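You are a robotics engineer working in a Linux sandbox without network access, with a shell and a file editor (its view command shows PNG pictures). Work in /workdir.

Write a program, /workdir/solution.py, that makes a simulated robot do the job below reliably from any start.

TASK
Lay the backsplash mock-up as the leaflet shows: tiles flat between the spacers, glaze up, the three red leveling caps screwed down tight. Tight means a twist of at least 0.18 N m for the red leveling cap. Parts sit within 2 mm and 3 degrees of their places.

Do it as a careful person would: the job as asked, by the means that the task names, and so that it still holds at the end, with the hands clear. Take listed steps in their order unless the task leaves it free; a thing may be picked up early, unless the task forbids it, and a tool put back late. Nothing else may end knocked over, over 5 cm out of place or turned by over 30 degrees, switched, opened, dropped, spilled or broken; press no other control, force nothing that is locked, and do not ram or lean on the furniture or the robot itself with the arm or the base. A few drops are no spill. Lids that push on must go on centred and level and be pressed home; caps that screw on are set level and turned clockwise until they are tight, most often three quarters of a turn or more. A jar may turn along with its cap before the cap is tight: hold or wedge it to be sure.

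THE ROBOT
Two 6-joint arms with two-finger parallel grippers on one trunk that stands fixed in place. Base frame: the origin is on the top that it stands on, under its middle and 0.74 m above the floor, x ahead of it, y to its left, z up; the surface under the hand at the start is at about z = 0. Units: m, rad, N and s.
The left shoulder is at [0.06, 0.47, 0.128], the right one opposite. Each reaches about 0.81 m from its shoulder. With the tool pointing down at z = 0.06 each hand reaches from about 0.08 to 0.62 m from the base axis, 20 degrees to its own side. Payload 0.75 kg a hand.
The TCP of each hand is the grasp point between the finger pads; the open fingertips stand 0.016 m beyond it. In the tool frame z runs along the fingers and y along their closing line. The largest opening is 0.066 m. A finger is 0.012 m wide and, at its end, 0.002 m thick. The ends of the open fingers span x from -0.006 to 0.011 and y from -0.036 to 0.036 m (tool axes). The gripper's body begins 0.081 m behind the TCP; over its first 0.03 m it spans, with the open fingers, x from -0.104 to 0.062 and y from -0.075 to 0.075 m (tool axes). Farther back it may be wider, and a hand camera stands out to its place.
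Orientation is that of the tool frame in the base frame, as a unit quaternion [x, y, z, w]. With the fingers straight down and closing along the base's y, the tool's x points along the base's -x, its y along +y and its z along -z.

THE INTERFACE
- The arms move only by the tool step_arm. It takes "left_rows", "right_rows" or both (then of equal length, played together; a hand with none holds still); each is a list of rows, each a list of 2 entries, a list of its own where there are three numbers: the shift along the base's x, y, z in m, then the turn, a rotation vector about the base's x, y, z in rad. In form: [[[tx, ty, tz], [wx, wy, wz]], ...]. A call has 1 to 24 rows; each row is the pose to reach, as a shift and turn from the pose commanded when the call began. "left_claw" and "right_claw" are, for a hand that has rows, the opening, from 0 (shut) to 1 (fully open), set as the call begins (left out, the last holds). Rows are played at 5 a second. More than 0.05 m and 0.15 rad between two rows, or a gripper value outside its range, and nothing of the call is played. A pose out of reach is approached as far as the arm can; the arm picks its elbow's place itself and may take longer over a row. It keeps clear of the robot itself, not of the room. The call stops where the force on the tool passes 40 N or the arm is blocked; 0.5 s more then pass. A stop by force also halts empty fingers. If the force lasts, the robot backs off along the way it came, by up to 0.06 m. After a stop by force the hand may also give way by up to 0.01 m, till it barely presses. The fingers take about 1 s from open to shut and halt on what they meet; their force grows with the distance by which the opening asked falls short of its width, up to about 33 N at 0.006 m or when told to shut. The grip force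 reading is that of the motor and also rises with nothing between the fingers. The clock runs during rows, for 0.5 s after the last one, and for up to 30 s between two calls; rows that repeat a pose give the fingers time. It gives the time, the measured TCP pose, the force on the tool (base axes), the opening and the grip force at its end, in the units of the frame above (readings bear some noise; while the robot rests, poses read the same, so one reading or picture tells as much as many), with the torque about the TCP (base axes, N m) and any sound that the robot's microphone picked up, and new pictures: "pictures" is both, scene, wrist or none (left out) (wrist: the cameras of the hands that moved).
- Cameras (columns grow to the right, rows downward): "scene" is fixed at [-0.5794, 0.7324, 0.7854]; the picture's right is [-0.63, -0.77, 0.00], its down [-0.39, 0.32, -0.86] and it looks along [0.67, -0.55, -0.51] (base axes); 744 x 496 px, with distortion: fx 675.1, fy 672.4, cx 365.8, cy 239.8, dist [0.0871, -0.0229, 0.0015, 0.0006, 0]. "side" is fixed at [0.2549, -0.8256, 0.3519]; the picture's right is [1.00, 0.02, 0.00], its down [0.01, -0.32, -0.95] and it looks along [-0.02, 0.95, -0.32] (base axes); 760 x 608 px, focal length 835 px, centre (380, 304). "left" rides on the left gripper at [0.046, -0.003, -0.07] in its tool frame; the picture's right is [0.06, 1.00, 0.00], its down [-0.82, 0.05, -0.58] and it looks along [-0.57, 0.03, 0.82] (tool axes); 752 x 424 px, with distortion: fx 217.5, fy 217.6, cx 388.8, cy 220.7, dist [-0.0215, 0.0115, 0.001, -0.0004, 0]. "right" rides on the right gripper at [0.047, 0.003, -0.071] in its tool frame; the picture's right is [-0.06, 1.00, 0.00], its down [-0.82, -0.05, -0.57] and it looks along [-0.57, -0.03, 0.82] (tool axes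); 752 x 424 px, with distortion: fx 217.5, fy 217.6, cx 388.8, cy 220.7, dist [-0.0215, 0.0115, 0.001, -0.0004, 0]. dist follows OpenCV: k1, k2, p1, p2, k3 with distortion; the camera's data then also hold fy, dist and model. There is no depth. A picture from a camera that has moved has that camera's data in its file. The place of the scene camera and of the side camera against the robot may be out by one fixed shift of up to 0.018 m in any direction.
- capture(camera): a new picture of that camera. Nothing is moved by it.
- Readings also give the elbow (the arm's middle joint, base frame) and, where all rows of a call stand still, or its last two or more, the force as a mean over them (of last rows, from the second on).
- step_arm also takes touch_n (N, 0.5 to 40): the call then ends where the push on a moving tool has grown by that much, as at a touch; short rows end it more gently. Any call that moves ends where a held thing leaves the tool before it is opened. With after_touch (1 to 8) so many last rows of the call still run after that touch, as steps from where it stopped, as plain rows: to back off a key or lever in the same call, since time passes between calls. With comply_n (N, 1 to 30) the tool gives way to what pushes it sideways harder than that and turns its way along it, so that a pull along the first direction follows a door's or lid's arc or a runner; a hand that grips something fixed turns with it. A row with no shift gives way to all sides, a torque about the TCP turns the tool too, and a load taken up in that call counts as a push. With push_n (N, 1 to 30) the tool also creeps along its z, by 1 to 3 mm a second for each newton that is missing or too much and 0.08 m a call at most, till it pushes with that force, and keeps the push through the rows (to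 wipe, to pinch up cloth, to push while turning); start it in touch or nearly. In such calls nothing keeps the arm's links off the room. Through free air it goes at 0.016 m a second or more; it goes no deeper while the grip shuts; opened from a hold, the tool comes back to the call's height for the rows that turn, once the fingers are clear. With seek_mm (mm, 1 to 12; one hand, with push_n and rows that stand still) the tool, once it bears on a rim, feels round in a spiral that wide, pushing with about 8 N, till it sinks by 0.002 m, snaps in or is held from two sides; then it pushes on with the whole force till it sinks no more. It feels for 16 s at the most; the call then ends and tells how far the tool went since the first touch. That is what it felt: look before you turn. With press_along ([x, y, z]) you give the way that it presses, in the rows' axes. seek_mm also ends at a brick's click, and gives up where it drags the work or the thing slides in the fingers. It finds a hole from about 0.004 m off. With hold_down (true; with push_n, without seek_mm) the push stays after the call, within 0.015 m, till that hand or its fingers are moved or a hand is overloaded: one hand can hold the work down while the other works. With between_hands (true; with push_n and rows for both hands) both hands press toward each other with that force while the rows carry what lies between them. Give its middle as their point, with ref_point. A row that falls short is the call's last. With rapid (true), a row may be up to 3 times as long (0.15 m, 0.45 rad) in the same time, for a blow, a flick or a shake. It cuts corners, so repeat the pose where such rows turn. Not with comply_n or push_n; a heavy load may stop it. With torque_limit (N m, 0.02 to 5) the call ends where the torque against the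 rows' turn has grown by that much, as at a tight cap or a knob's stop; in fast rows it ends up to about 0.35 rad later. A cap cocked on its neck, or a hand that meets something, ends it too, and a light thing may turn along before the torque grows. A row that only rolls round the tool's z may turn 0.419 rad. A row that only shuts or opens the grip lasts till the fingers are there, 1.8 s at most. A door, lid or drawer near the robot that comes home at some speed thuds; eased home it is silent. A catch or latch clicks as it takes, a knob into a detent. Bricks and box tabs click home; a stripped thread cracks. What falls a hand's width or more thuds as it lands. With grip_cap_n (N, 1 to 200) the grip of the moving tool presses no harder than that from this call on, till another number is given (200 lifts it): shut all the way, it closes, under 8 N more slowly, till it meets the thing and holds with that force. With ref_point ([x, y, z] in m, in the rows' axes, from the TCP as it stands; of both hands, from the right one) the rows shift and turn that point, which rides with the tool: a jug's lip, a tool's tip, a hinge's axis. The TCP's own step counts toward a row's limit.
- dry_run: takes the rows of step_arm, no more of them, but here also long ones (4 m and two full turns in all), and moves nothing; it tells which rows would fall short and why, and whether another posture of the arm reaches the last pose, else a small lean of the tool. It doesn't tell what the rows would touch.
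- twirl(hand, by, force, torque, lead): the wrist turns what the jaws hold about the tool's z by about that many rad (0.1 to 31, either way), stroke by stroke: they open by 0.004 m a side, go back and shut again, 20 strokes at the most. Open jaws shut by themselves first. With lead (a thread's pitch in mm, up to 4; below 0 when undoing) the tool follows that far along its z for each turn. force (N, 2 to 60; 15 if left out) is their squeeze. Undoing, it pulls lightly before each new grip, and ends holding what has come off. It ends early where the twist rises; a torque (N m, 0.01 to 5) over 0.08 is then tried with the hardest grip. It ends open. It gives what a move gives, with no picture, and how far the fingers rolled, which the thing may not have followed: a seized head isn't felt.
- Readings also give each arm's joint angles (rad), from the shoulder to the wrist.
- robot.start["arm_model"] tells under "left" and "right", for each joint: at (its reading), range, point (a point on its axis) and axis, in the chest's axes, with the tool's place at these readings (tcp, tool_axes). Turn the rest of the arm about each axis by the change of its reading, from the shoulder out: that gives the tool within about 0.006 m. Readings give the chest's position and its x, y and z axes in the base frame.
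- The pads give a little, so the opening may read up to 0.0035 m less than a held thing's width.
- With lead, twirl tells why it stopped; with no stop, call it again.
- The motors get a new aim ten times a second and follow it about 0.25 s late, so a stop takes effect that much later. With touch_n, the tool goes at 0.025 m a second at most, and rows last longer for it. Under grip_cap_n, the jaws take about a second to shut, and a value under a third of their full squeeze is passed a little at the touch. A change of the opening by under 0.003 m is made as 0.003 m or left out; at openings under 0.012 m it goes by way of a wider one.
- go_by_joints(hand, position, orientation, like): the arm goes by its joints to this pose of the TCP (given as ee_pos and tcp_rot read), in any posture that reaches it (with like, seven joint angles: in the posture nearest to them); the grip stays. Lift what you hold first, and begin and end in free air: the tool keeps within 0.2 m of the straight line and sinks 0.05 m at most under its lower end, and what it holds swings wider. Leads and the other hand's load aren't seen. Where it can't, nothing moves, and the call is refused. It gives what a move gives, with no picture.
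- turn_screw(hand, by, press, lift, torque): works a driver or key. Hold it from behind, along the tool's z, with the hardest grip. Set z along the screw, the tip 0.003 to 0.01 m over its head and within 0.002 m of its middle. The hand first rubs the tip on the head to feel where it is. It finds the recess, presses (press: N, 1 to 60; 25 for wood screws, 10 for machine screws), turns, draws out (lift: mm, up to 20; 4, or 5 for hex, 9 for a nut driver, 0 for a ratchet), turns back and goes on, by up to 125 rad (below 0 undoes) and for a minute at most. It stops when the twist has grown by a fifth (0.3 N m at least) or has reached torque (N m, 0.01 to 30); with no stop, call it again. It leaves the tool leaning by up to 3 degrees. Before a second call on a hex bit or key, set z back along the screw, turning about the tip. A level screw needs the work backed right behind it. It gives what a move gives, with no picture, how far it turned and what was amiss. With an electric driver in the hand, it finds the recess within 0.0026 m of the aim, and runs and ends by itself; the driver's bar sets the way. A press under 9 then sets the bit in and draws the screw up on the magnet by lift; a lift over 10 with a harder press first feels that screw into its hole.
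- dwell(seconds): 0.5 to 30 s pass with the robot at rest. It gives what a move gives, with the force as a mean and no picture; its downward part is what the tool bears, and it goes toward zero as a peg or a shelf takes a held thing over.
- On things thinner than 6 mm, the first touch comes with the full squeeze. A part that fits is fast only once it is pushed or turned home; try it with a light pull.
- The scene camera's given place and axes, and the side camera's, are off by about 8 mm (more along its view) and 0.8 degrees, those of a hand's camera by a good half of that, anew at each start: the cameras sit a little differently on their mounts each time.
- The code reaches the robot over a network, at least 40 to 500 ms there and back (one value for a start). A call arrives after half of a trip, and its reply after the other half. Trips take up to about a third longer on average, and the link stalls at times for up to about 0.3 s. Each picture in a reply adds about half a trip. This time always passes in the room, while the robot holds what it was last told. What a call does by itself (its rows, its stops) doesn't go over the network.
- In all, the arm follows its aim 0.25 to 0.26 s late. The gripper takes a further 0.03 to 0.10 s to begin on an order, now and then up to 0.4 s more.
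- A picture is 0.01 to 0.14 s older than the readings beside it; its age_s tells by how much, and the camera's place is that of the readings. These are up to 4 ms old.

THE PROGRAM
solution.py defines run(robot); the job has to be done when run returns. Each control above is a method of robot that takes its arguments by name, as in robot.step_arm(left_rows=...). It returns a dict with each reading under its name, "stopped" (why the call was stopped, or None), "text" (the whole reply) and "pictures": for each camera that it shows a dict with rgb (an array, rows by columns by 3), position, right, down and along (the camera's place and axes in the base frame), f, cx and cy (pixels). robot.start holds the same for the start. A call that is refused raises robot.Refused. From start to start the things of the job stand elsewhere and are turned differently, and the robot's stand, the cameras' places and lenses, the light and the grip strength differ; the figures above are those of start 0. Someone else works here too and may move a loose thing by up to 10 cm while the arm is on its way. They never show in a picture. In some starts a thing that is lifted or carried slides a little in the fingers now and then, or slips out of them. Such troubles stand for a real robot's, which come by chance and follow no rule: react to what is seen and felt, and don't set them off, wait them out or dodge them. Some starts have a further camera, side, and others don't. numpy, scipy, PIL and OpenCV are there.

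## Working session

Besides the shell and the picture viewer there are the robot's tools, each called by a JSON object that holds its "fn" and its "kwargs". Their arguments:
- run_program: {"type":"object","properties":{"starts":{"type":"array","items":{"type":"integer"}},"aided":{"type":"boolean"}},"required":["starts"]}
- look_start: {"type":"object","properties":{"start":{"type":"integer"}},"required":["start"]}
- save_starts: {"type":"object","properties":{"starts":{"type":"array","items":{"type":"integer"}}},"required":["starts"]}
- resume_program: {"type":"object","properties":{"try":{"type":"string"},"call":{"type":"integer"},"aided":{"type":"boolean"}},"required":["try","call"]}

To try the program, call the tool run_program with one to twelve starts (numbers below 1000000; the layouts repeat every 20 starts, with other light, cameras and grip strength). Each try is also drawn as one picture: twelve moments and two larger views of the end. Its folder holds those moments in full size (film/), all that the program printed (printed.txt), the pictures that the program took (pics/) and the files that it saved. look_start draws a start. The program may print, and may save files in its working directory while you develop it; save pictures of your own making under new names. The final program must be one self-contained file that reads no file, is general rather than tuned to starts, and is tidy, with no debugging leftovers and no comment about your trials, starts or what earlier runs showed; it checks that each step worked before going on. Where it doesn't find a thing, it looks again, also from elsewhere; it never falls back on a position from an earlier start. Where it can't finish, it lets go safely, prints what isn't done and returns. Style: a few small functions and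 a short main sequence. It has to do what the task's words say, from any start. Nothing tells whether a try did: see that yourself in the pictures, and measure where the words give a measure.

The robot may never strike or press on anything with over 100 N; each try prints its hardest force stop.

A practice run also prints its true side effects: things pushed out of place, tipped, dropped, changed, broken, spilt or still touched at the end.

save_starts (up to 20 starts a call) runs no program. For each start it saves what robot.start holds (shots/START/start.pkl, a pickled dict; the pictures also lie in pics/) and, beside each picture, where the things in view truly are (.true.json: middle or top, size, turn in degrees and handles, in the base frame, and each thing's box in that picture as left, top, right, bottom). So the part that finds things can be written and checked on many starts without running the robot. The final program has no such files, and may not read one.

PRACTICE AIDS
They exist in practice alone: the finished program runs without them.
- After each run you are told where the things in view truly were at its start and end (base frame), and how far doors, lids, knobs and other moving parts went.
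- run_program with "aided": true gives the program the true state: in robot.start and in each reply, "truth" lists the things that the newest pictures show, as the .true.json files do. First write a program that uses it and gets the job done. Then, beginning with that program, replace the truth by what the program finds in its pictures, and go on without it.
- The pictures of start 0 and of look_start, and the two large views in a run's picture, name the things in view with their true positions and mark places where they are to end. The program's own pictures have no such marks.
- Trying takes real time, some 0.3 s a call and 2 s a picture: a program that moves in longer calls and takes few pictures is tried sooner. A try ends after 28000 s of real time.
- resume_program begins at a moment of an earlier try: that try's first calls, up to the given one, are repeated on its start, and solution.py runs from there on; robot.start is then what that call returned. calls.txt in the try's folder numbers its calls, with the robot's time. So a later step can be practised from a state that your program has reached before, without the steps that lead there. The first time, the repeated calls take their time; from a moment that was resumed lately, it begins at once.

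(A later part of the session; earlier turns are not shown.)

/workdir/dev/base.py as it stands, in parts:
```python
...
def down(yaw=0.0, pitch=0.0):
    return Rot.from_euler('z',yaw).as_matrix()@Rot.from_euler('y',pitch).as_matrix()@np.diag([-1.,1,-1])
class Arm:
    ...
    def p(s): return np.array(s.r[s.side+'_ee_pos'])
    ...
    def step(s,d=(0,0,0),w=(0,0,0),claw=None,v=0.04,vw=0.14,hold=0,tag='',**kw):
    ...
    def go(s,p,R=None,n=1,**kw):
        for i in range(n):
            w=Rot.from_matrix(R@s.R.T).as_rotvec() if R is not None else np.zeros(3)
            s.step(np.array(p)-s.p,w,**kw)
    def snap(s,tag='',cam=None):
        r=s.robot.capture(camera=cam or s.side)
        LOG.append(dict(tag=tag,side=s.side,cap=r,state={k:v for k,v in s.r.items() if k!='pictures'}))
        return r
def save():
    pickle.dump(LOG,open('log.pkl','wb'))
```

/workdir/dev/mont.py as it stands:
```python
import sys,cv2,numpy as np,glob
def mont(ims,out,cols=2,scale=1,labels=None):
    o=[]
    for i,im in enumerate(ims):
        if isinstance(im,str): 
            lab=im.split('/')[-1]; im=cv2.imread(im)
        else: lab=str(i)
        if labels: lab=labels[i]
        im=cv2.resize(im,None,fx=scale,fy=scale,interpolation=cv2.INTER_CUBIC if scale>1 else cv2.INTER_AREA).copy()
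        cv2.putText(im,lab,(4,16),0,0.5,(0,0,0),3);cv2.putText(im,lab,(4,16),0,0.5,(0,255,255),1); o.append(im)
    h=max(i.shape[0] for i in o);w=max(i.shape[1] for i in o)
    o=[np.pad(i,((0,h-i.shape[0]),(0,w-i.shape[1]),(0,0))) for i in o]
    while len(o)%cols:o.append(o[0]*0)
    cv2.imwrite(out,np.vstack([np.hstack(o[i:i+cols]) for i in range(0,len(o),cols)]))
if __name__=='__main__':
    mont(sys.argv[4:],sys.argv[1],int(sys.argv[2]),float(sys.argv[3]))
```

View /workdir/pics/a.png

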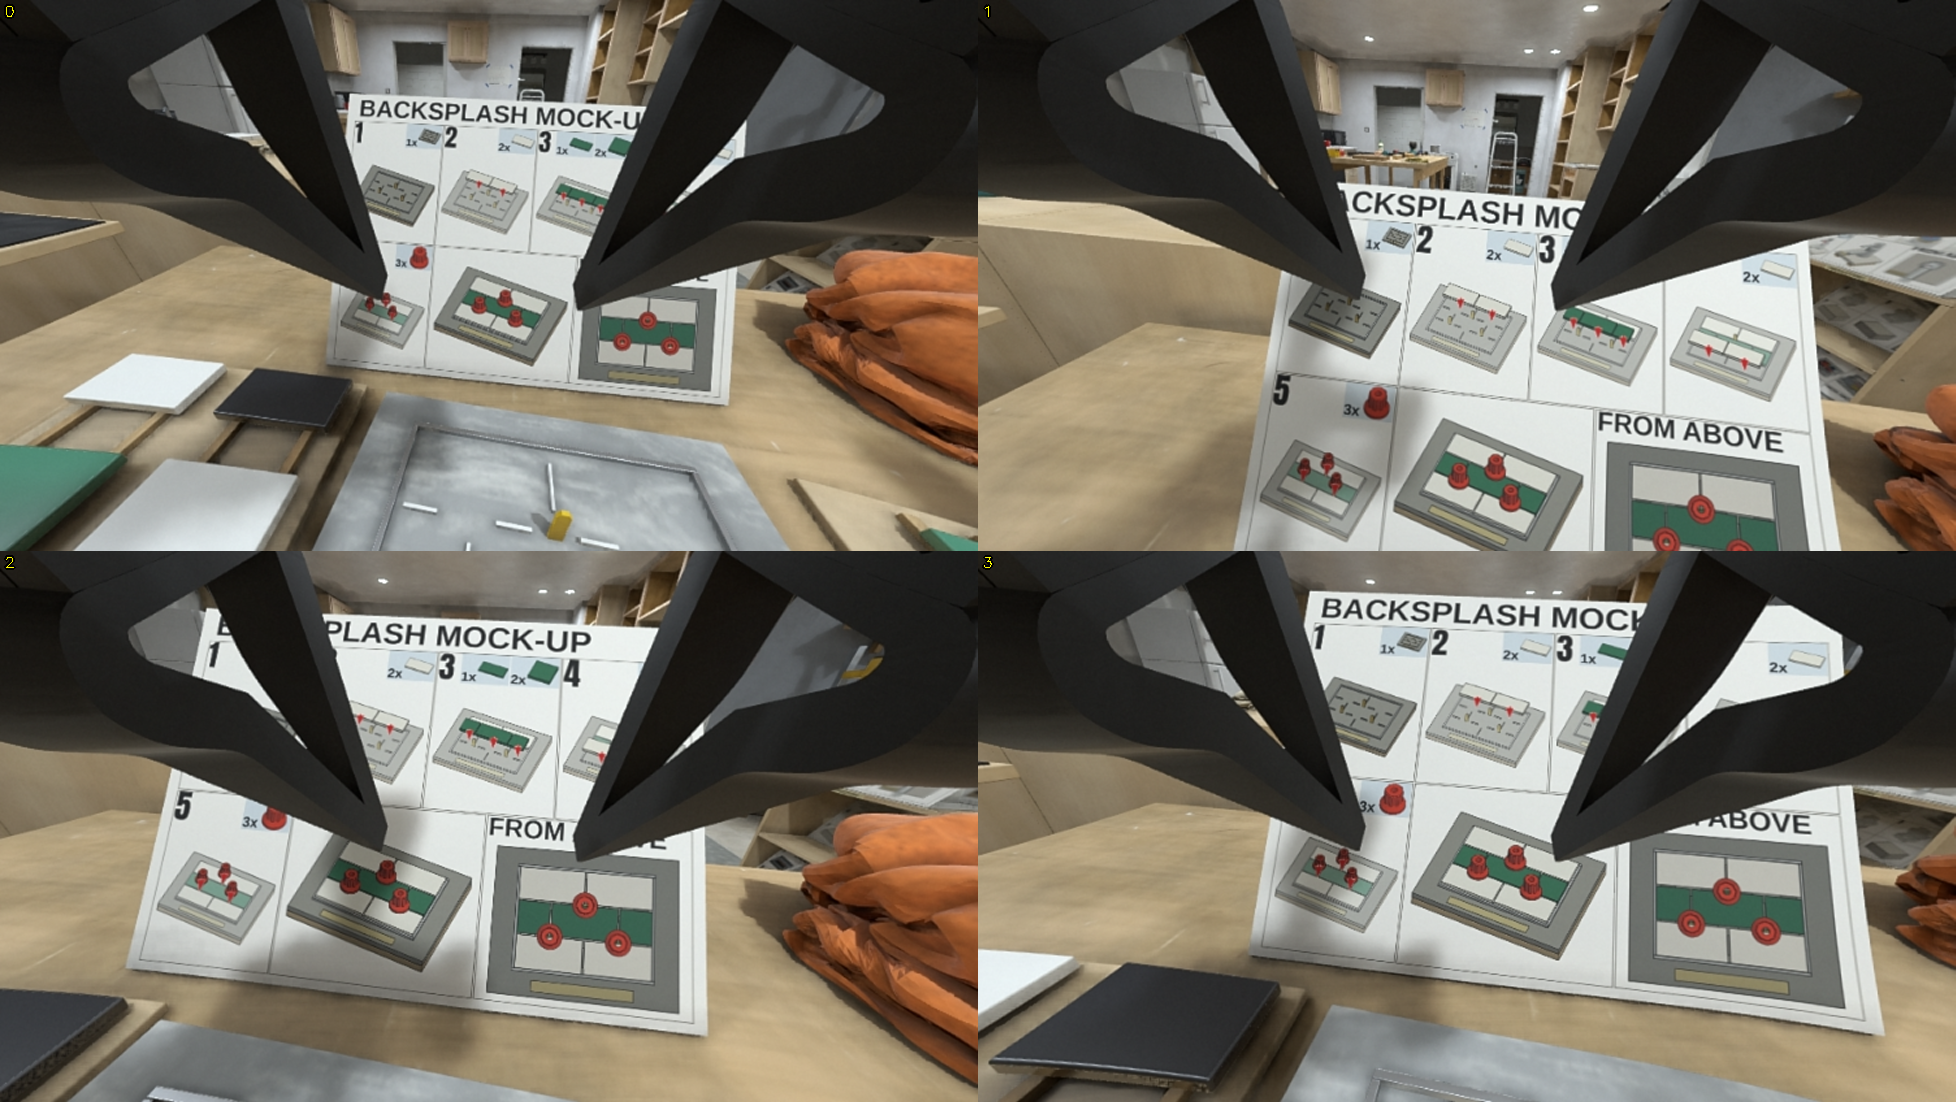

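View /workdir/pics/b.png

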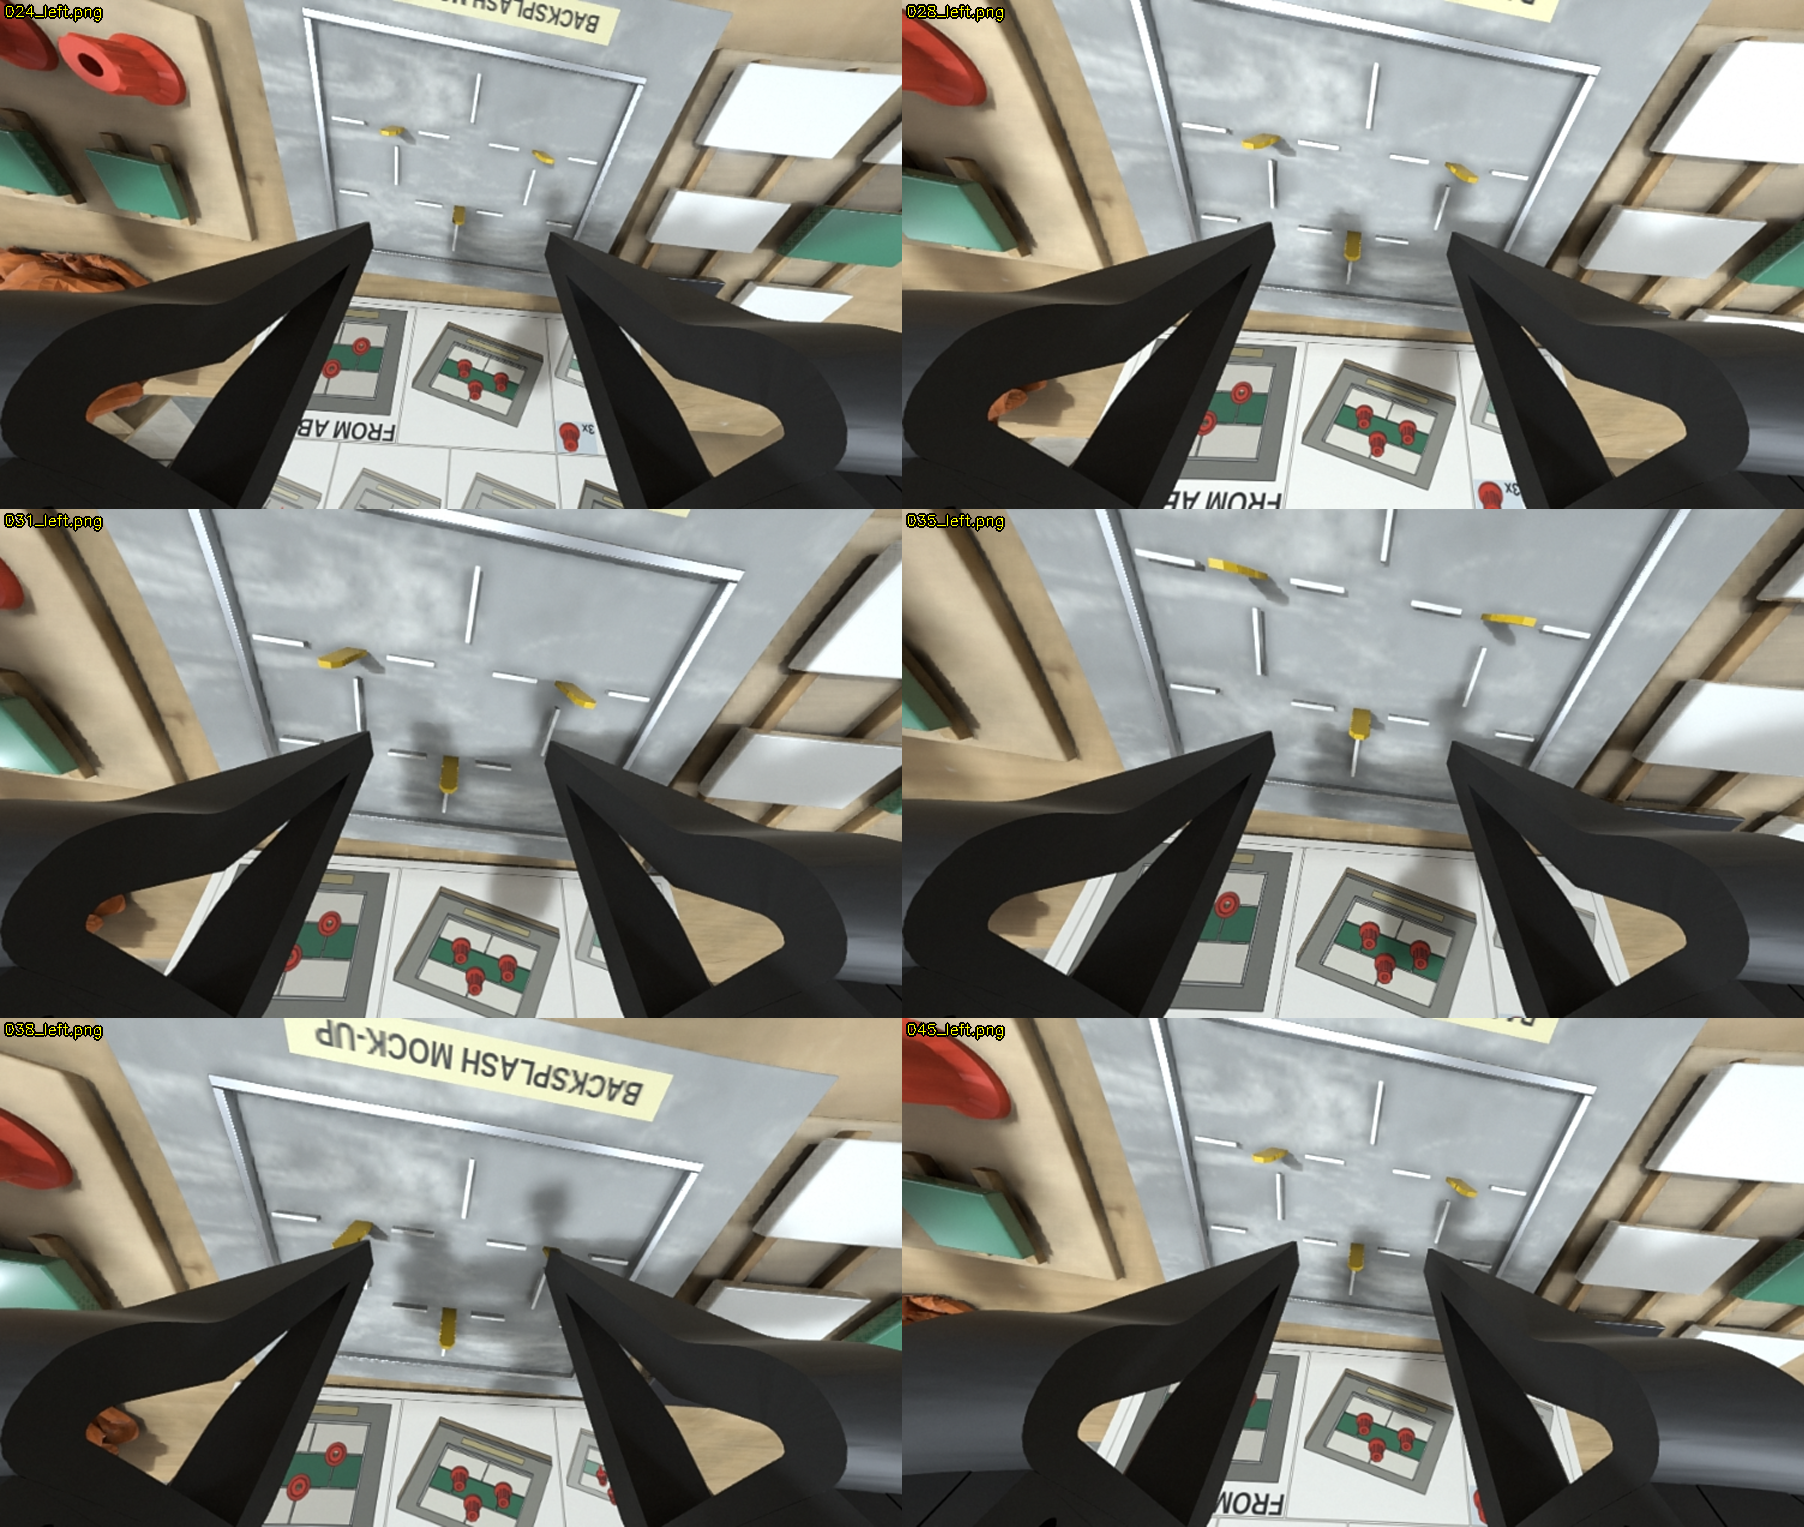

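```bash
cd /workdir; P=runs/003_start1/pics; python3 - <<'E'
import sys; sys.path.insert(0,'dev')
from mont import *
P='runs/003_start1/pics/'
mont([cv2.imread(P+'031_left.png')[0:300,140:640]],'pics/a.png',1,3.4)
E
python3 dev/mont.py pics/b.png 2 1.2 $P/003_right.png $P/060_right.png $P/064_right.png $P/053_left.png $P/056_left.png $P/049_left.png
```

```text
(no output)
```

View /workdir/pics/a.png

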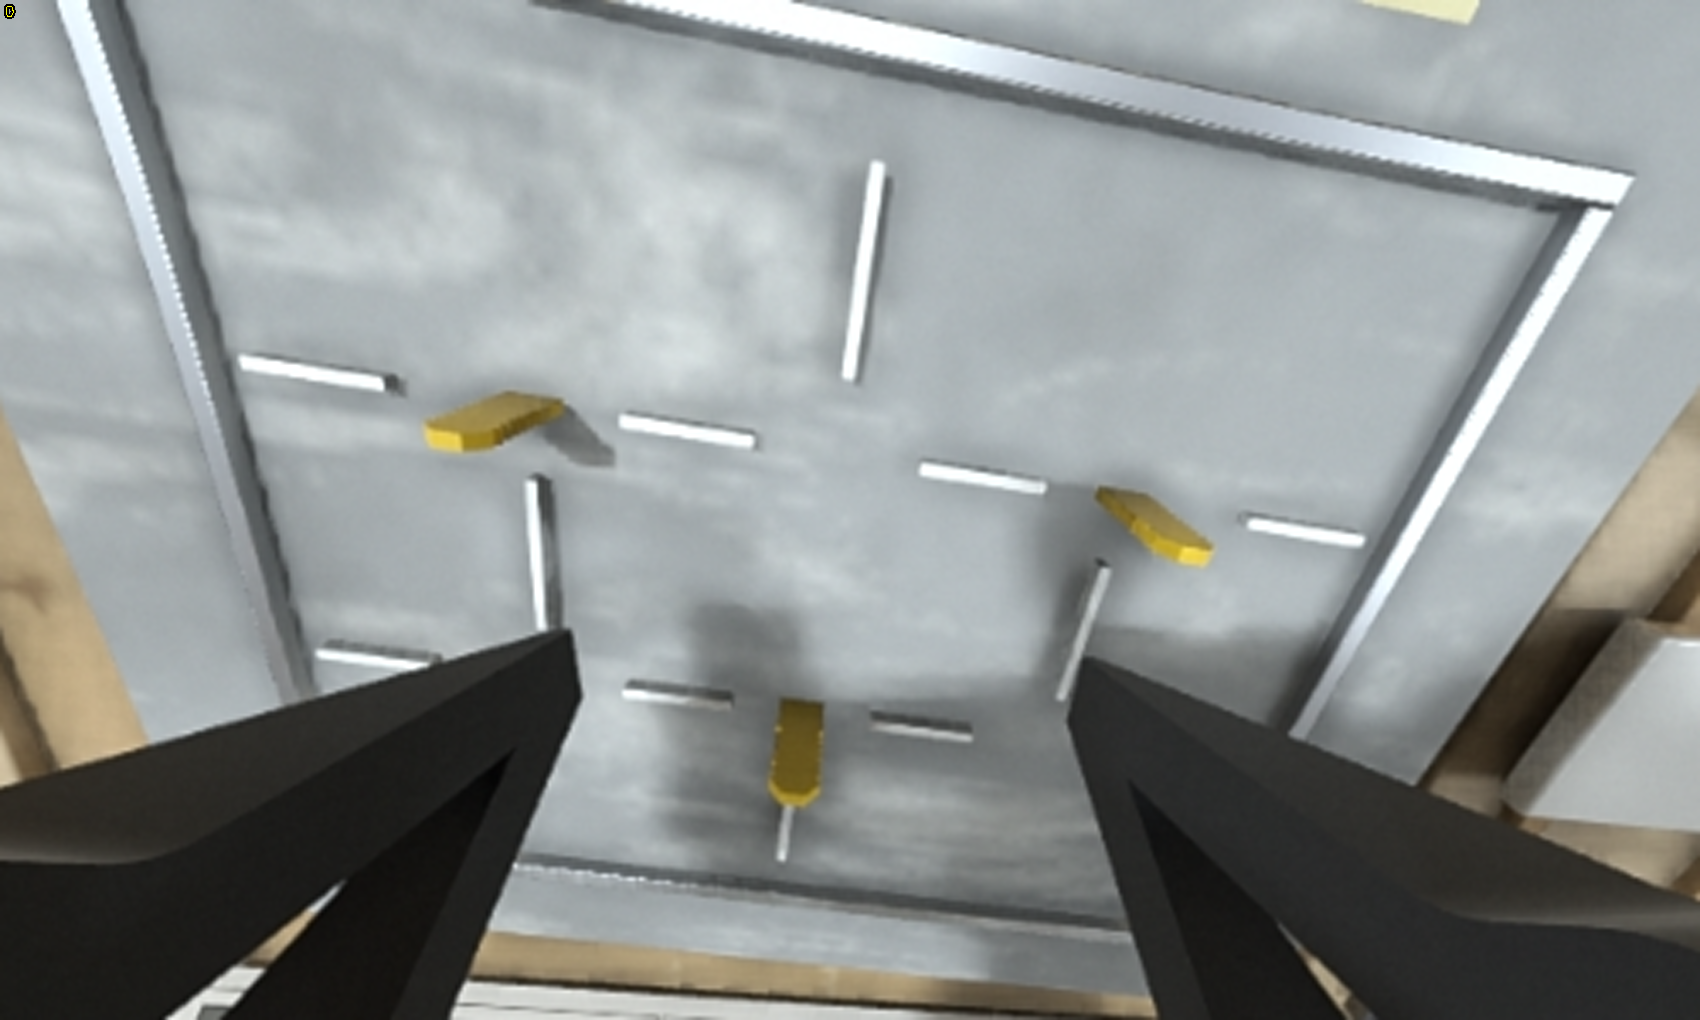

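View /workdir/pics/b.png

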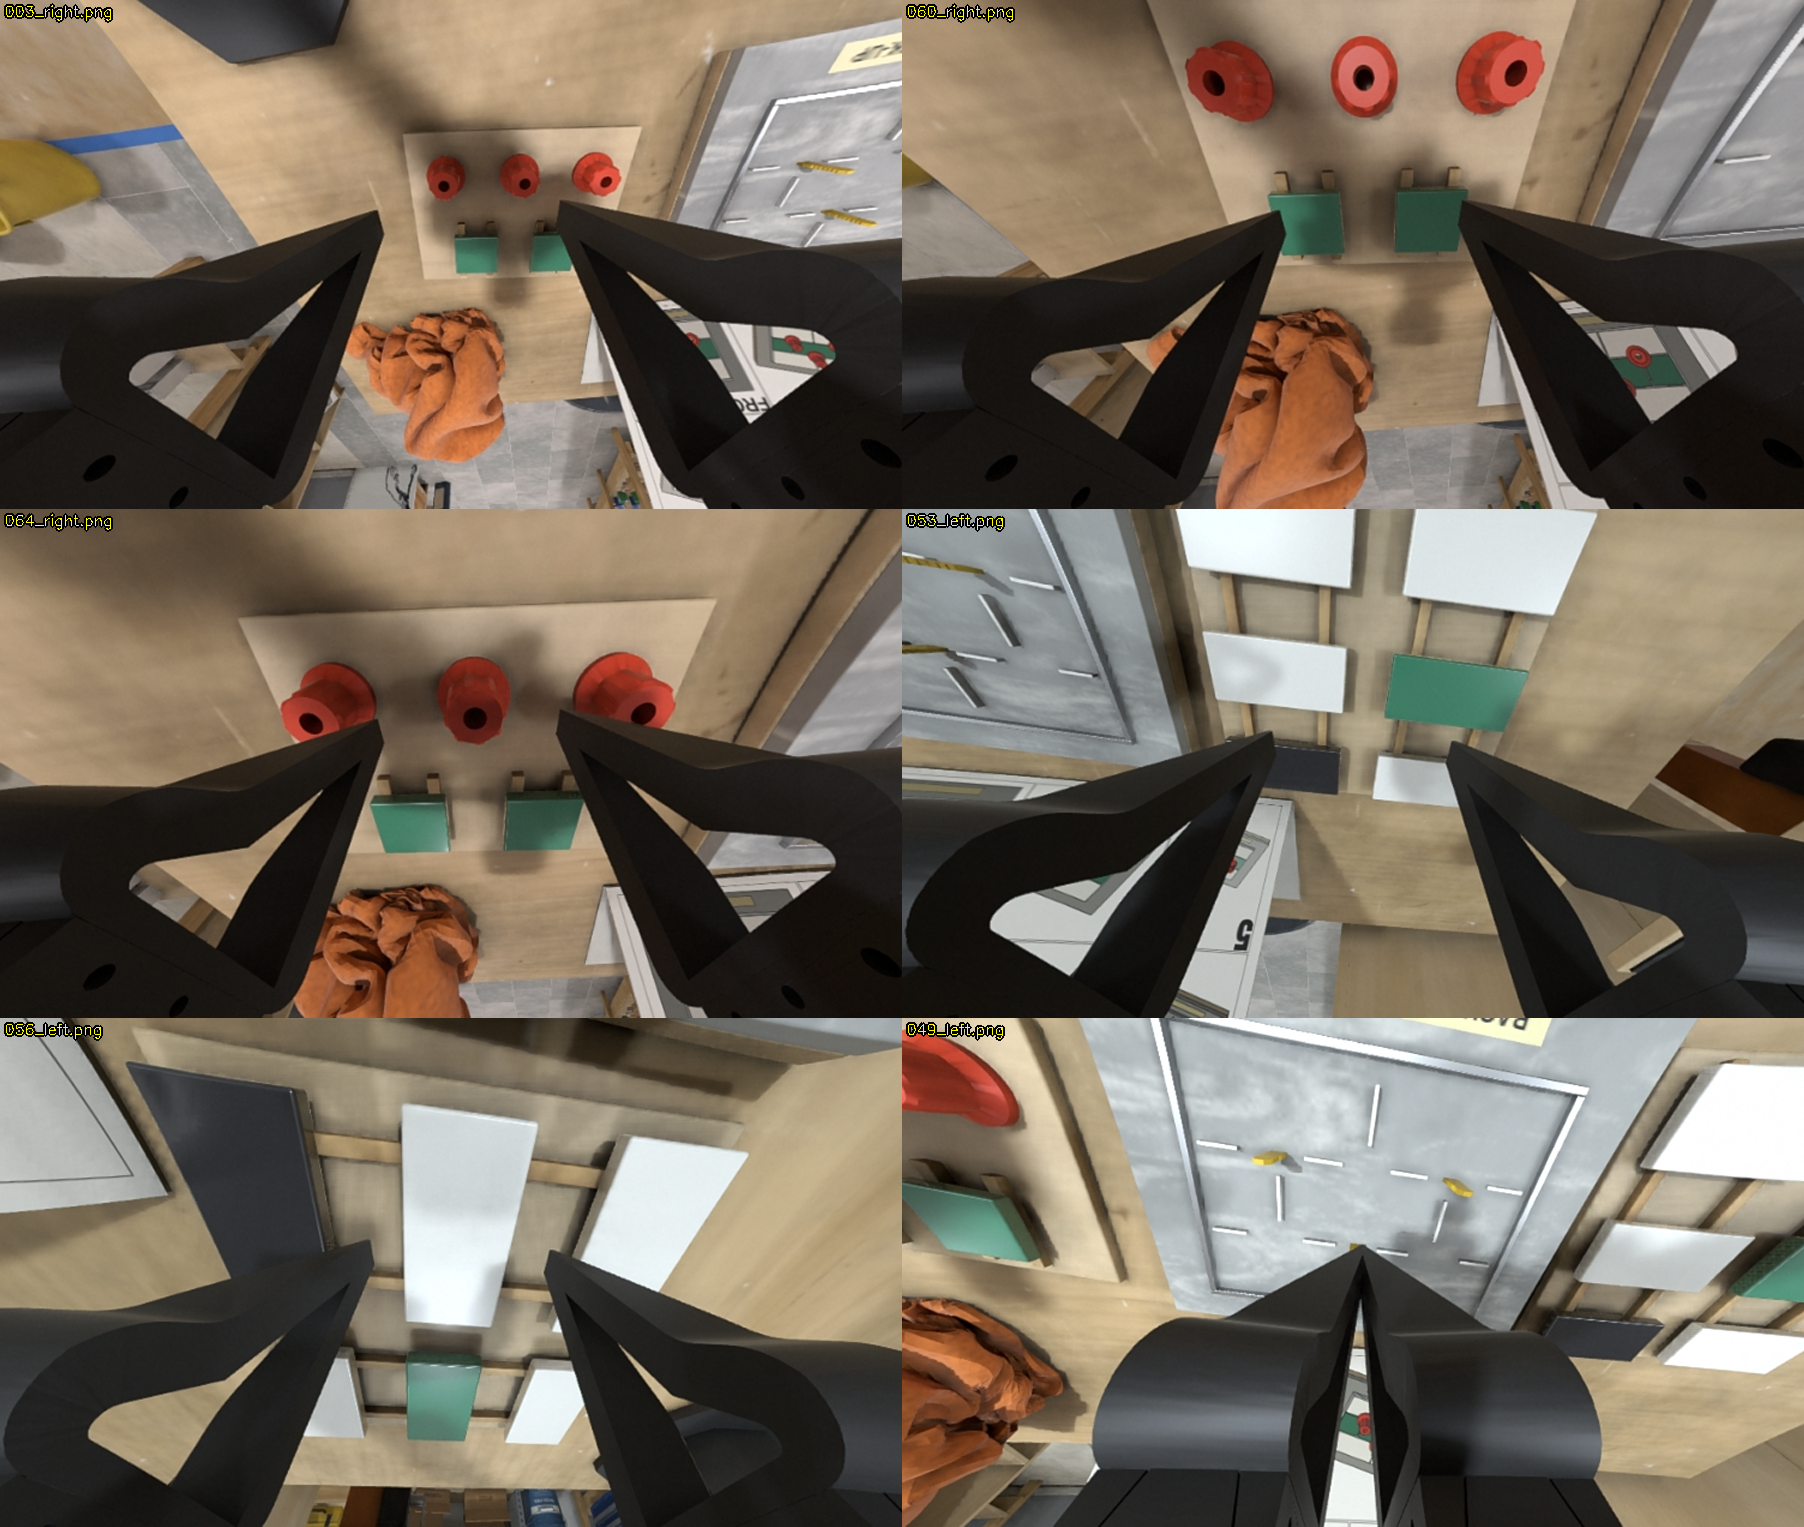

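```bash
cd /workdir; cat > dev/cam.py <<'E'
import numpy as np,cv2,pickle
from scipy.spatial.transform import Rotation as Rot
class Cam:
    def __init__(s,p):
        s.rgb=p['rgb']; s.K=np.array([[p['f'],0,p['cx']],[0,p.get('fy',p['f']),p['cy']],[0,0,1.]]); s.d=np.array(p.get('dist',np.zeros(5)),float)
        R=np.array([p['right'],p['down'],p['along']],float).T
        u,_,v=np.linalg.svd(R); s.R=u@v; s.t=np.array(p['position'],float)
    def proj(s,P):
        P=np.asarray(P,float); c=(P-s.t)@s.R; x=c[...,0]/c[...,2];y=c[...,1]/c[...,2]; r=x*x+y*y
        k1,k2,p1,p2,k3=s.d; g=1+r*(k1+r*(k2+r*k3))
        return np.stack([(x*g+2*p1*x*y+p2*(r+2*x*x))*s.K[0,0]+s.K[0,2],(y*g+p1*(r+2*y*y)+2*p2*x*y)*s.K[1,1]+s.K[1,2]],-1)
    def ray(s,uv):
        n=cv2.undistortPoints(np.asarray(uv,float).reshape(-1,1,2),s.K,s.d).reshape(-1,2)
        return np.c_[n,np.ones(len(n))]@s.R.T
    def hit(s,uv,z):
        r=s.ray(uv); return s.t+r*((z-s.t[2])/r[:,2])[:,None]
    def rect(s,x0,x1,y0,y1,z,res):
        X,Y=np.meshgrid(np.arange(x0,x1,res),np.arange(y1,y0,-res))
        uv=s.proj(np.stack([X,Y,X*0+z],-1)).astype(np.float32)
        return cv2.remap(s.rgb,uv[...,0],uv[...,1],cv2.INTER_CUBIC)
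E
python3 - <<'E'
import sys; sys.path.insert(0,'dev')
from cam import *
from mont import *
L=pickle.load(open('runs/003_start1/log.pkl','rb'))
for i,l in enumerate(L): print(i,l['tag'],l['side'],list(l['cap']['pictures']))
print(L[8]['cap']['truth'] if not isinstance(L[8]['cap']['truth'],list) else L[8]['cap']['truth'][:2])
c=Cam(L[8]['cap']['pictures']['left'])
pts=np.array([(877,163),(849,378),(241,361),(386,382),(620,421),(754,441),(921,469),(1045,487),(1248,523),(1362,540),(531,478),(1105,567),(1062,698),(318,654),(430,665),(624,691),(731,704),(874,724),(972,737),(783,860),(1632,180)])
uv=(pts+.5)/3.4-.5+[140,0]
P=c.hit(uv,0.028)
Rb=Rot.from_euler('z',-93,degrees=True).as_matrix()
print(((P-[.329,.011,0])@Rb*1000).round(1))
ims=[]
for i in [6,7,8,9,10,11]:
    c=Cam(L[i]['cap']['pictures']['left']); c.t=(c.t-[.329,.011,0])@Rb; c.R=Rb.T@c.R
    ims.append(c.rect(-.15,.15,-.12,.12,.026,.0005)[:,:,::-1])
mont(ims,'pics/a.png',3)
E
```

```text
0 smallcarrier right ['right']
1 leaf left ['left']
2 leaf left ['left']
3 leaf left ['left']
4 leaf left ['left']
5 leaf left ['left']
6 board left ['left']
7 board left ['left']
8 board left ['left']
9 board left ['left']
10 board left ['left']
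11 board left ['left']
12 board left ['left']
13 board left ['left']
14 wide left ['left']
15 wide left ['left']
16 small right ['right']
17 small right ['right']
[{'name': 'tile backer board', 'centre': [0.329, 0.011, 0.032], 'size': [0.28, 0.22, 0.063], 'yaw': -93.0, 'tilt': 0, 'foot_top_z': [0.0, 0.063]}, {'name': 'white field tile', 'centre': [0.268, 0.366, 0.021], 'size': [0.099, 0.048, 0.01], 'yaw': -90.0, 'tilt': 0, 'foot_top_z': [0.016, 0.026]}]
[[   3.1  -54.5   28. ]
 [   3.9  -26.3   28. ]
 [ 102.3  -18.2   28. ]
 [  79.7  -17.5   28. ]
 [  41.7  -15.5   28. ]
 [  19.   -14.8   28. ]
 [ -10.3  -13.3   28. ]
 [ -32.7  -12.8   28. ]
 [ -71.5  -10.8   28. ]
 [ -94.1  -10.2   28. ]
 [  57.9   -4.3   28. ]
 [ -47.9    0.4   28. ]
 [ -47.8   29.6   28. ]
 [ 105.9   35.9   28. ]
 [  83.6   36.1   28. ]
 [  44.2   38.    28. ]
 [  21.7   38.8   28. ]
 [  -9.1   40.5   28. ]
 [ -30.9   41.5   28. ]
 [   8.    82.9   28. ]
 [-105.3  -64.5   28. ]]
```

View /workdir/pics/a.png

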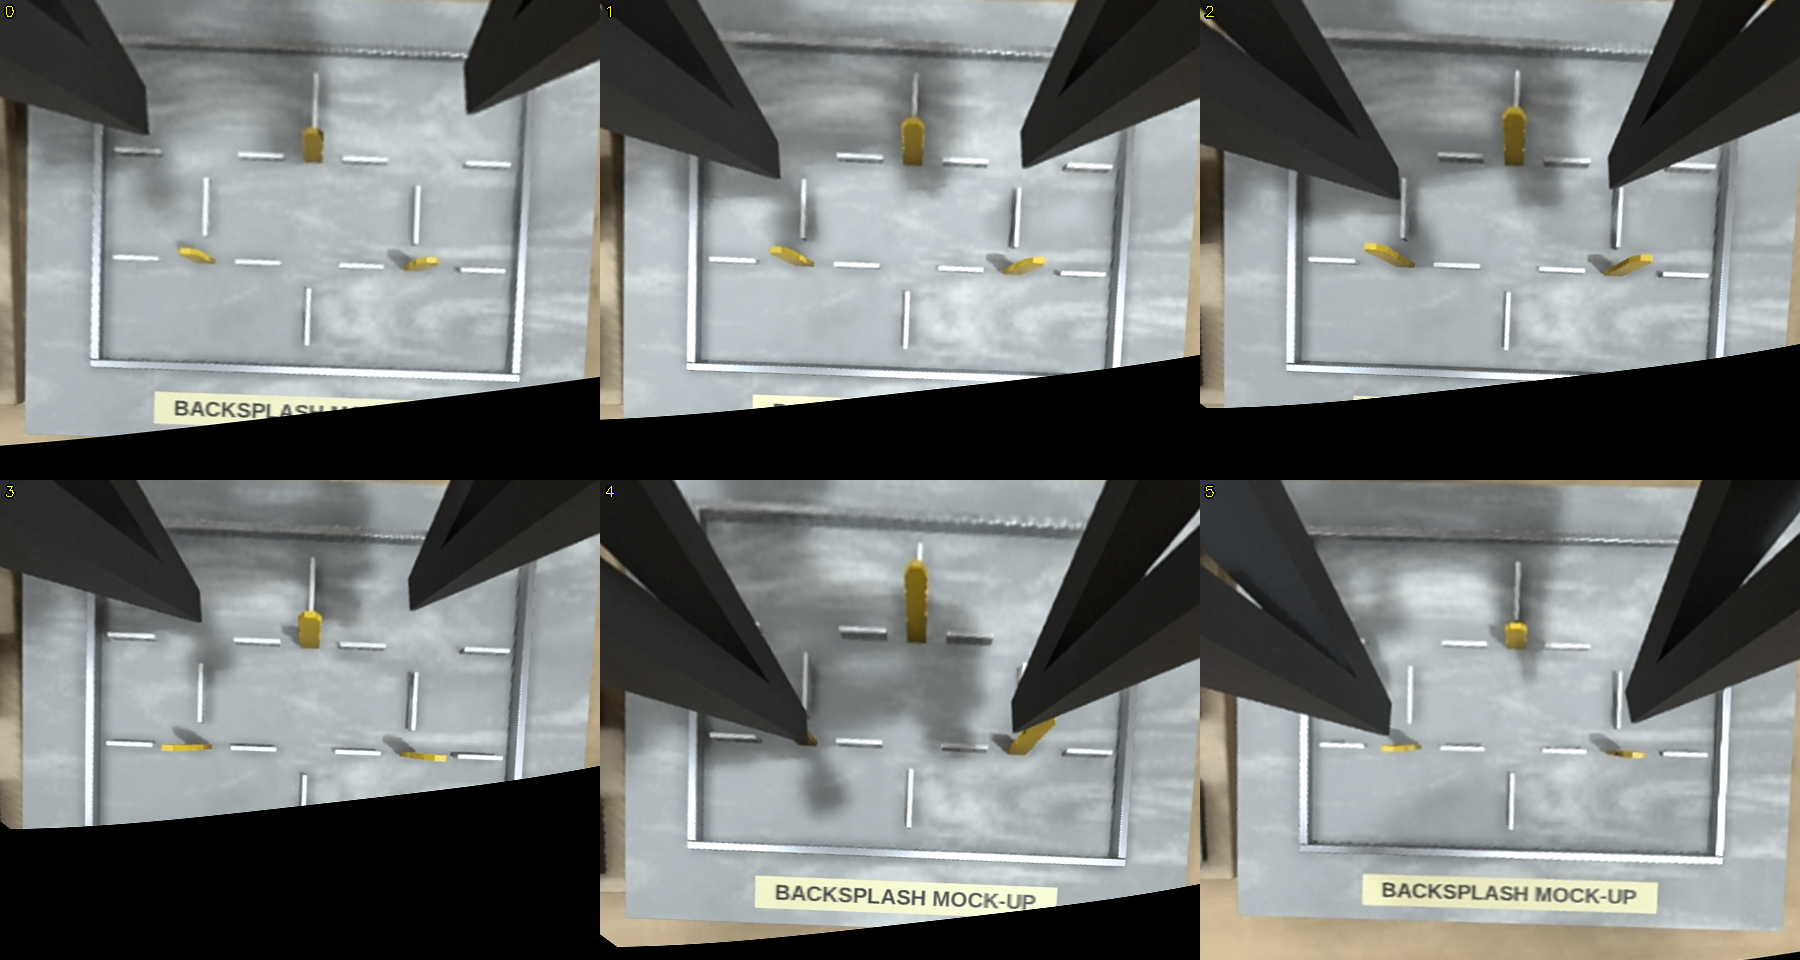

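```bash
cd /workdir; cat > dev/e2.py <<'E'
def run(robot):
    L=Arm(robot,'left');R=Arm(robot,'right')
    L.go([0.25,0.33,0.2],down())
    R.go([0.28,-0.45,0.25],down())
    for yaw in (0,np.pi/2):
        R.go([0.255,-0.55,0.22],down(yaw),n=2,claw=0.73); R.snap('finger','side')
    R.go([0.28,-0.3,0.22],down(),claw=1)
    R.go([0.32,0.0,0.14],down(),n=2)
    for c in (1,0.8,0.6,0.4,0.2,0,0.4,0.73,1):
        R.step(claw=c,hold=5); R.snap('open')
    for yaw in (0,0.8,1.57,2.4,3.14,1.57,0,-0.8,-1.57,0):
        R.go([0.305,0.0,0.13],down(yaw),n=2); R.snap('roll')
    for p,yaw,pitch in [((0.22,-0.04,0.07),0,-0.6),((0.26,-0.0,0.07),0,-0.3),((0.26,0,0.12),0,0),((0.30,-0.06,0.12),1.57,0),((0.30,-0.10,0.06),1.57,-0.6),((0.30,-0.07,0.06),1.57,-0.3),((0.30,-0.07,0.12),1.57,0),((0.32,0.0,0.12),0,0.5),((0.30,0.0,0.09),0,0.6),((0.30,0.0,0.2),0,0.6),((0.30,0.0,0.15),0,0)]:
        R.go(p,down(yaw,pitch),n=2); R.snap('view')
    R.go([0.30,-0.03,0.10],down(1.57),n=3)
    print('small steps')
    for ax in range(3):
        for sg in (1,-1):
            for i in range(8):
                d=np.zeros(3);d[ax]=0.001*sg
                R.step(d,tag='ax%d %d'%(ax,sg))
                if i%2: R.snap('small')
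    for i in range(3): R.step(hold=4,tag='rest')
    save()
E
cat dev/base.py dev/e2.py > solution.py
```

```text
(no output)
```

{"fn": "run_program", "kwargs": {"starts": [0], "aided": true}}

```text
start 0: the program ran to its end; ended at 167 s after 170 calls; force stops 0; side effects: none; picture: runs/004_start0/film.png
truly, at the start (base frame, m): tile backer board middle [0.29, 0.007, 0.032], turned -94.0 degrees; white field tile middle [0.226, 0.373, 0.021], turned -92.0 degrees; white field tile middle [0.222, 0.241, 0.021], turned -92.0 degrees; white field tile middle [0.303, 0.238, 0.021], turned -92.0 degrees; white field tile middle [0.39, 0.367, 0.021], turned -92.0 degrees; green accent tile middle [0.308, 0.37, 0.021], turned -92.0 degrees; green half tile middle [0.337, -0.251, 0.021], turned 140.0 degrees; green half tile middle [0.341, -0.326, 0.021], turned -96.0 degrees; red leveling cap middle [0.269, -0.203, 0.026], turned -96.0 degrees; red leveling cap middle [0.261, -0.274, 0.026], turned -96.0 degrees; red leveling cap middle [0.253, -0.346, 0.026], turned -96.0 degrees; black accent tile middle [0.385, 0.235, 0.021], turned -92.0 degrees; small tile carrier middle [0.306, -0.279, 0.008], turned -96.0 degrees; wide tile carrier middle [0.306, 0.304, 0.008], turned -92.0 degrees; tile leaflet middle [0.56, -0.038, 0.133], turned -86.0 degrees; orange crew t-shirt middle [0.507, -0.418, 0.044], its own corners (two of the hem, then the upper outer ends) [[0.413, -0.425, 0.003], [0.517, -0.399, 0.002], [0.426, -0.546, 0.012], [0.438, -0.358, 0.001]], the middle of its top edge [0.617, -0.449, 0.005], 12% lying open
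truly, at the end (base frame, m): tile backer board middle [0.29, 0.007, 0.032], turned -94.0 degrees; white field tile middle [0.226, 0.373, 0.021], turned -92.0 degrees; white field tile middle [0.222, 0.241, 0.021], turned -92.0 degrees; white field tile middle [0.303, 0.238, 0.021], turned -92.0 degrees; white field tile middle [0.39, 0.367, 0.021], turned -92.0 degrees; green accent tile middle [0.308, 0.37, 0.021], turned -92.0 degrees; green half tile middle [0.337, -0.251, 0.021], turned 140.0 degrees; green half tile middle [0.341, -0.326, 0.021], turned -96.0 degrees; red leveling cap middle [0.269, -0.203, 0.026], turned -96.0 degrees; red leveling cap middle [0.261, -0.274, 0.026], turned -96.0 degrees; red leveling cap middle [0.253, -0.346, 0.026], turned -96.0 degrees; wide tile carrier middle [0.306, 0.304, 0.008], turned -92.0 degrees; black accent tile middle [0.385, 0.235, 0.021], turned -92.0 degrees; tile leaflet middle [0.56, -0.038, 0.133], turned -86.0 degrees; small tile carrier middle [0.306, -0.279, 0.008], turned -96.0 degrees; orange crew t-shirt middle [0.507, -0.418, 0.044], its own corners (two of the hem, then the upper outer ends) [[0.413, -0.425, 0.003], [0.517, -0.399, 0.002], [0.426, -0.546, 0.012], [0.438, -0.358, 0.001]], the middle of its top edge [0.617, -0.449, 0.005], 12% lying open
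.3001, -0.0301, 0.1023] q [-0.705, 0.71, -0.006, 0.002] F [2.7, 5.4, -0.5] M [0.01, 0.03, 0.02] op 0.0659 0.1 None
ax2 1 right t 147.9 p [0.3001, -0.0302, 0.1026] q [-0.705, 0.71, -0.006, 0.002] F [1.0, 2.9, -1.3] M [0.13, -0.06, 0.0] op 0.0659 0.1 None
ax2 1 right t 148.8 p [0.2998, -0.0306, 0.1025] q [-0.705, 0.71, -0.006, 0.001] F [1.2, 2.1, -1.1] M [0.17, -0.06, 0.0] op 0.0659 0.0 None
ax2 1 right t 150.0 p [0.2997, -0.0308, 0.103] q [-0.705, 0.71, -0.006, 0.0] F [1.5, 1.8, -3.3] M [0.17, -0.08, 0.01] op 0.0659 0.2 None
ax2 1 right t 150.9 p [0.2994, -0.0315, 0.1035] q [-0.705, 0.709, -0.006, -0.001] F [-0.1, 0.0, -2.8] M [0.17, -0.1, -0.02] op 0.0659 0.0 None
ax2 1 right t 152.1 p [0.2994, -0.0315, 0.1049] q [-0.705, 0.709, -0.007, -0.002] F [0.3, -0.6, -3.0] M [0.15, -0.08, -0.02] op 0.0659 0.0 None
ax2 1 right t 153.0 p [0.2994, -0.0316, 0.1052] q [-0.705, 0.709, -0.007, -0.002] F [-0.7, 0.6, -2.9] M [0.18, -0.08, 0.01] op 0.0659 0.1 None
ax2 -1 right t 154.2 p [0.2995, -0.0315, 0.1059] q [-0.705, 0.709, -0.006, -0.001] F [-0.2, 1.9, -2.2] M [0.11, 0.01, 0.0] op 0.0659 0.0 None
ax2 -1 right t 155.1 p [0.2996, -0.0315, 0.1062] q [-0.705, 0.709, -0.006, -0.001] F [0.4, 1.3, -2.2] M [0.02, 0.01, 0.0] op 0.0659 0.0 None
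ax2 -1 right t 156.3 p [0.2998, -0.0314, 0.1063] q [-0.705, 0.709, -0.006, 0.0] F [1.2, 3.0, -0.6] M [-0.15, 0.07, 0.03] op 0.0659 0.1 None
ax2 -1 right t 157.2 p [0.3, -0.031, 0.1065] q [-0.705, 0.71, -0.006, 0.001] F [1.1, 3.2, -0.5] M [-0.13, 0.09, -0.01] op 0.0659 0.0 None
ax2 -1 right t 158.4 p [0.3002, -0.0305, 0.1067] q [-0.705, 0.71, -0.005, 0.002] F [1.6, 4.9, 1.0] M [-0.14, 0.08, -0.01] op 0.0659 0.1 None
ax2 -1 right t 159.3 p [0.3004, -0.0302, 0.1067] q [-0.705, 0.71, -0.005, 0.004] F [2.5, 3.7, 0.4] M [-0.13, 0.07, -0.05] op 0.0659 0.1 None
ax2 -1 right t 160.6 p [0.3006, -0.0299, 0.106] q [-0.705, 0.709, -0.004, 0.004] F [3.1, 5.5, 2.2] M [-0.17, 0.07, -0.02] op 0.0659 0.0 None
ax2 -1 right t 161.5 p [0.3007, -0.0296, 0.1055] q [-0.705, 0.71, -0.004, 0.006] F [1.9, 5.1, 1.4] M [-0.11, 0.09, -0.01] op 0.0659 0.0 None
rest right t 163.5 p [0.3006, -0.0297, 0.1052] q [-0.705, 0.71, -0.004, 0.006] F [2.7, 4.4, 1.7] M [-0.14, 0.09, -0.02] op 0.0659 0.1 None
rest right t 165.2 p [0.3006, -0.0298, 0.1052] q [-0.705, 0.71, -0.004, 0.006] F [2.1, 4.2, 0.4] M [-0.12, 0.08, 0.03] op 0.0659 0.1 None
rest right t 166.9 p [0.3005, -0.0299, 0.1051] q [-0.705, 0.71, -0.004, 0.006] F [1.9, 4.3, 0.8] M [-0.11, 0.01, 0.02] op 0.0659 0.0 None
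```

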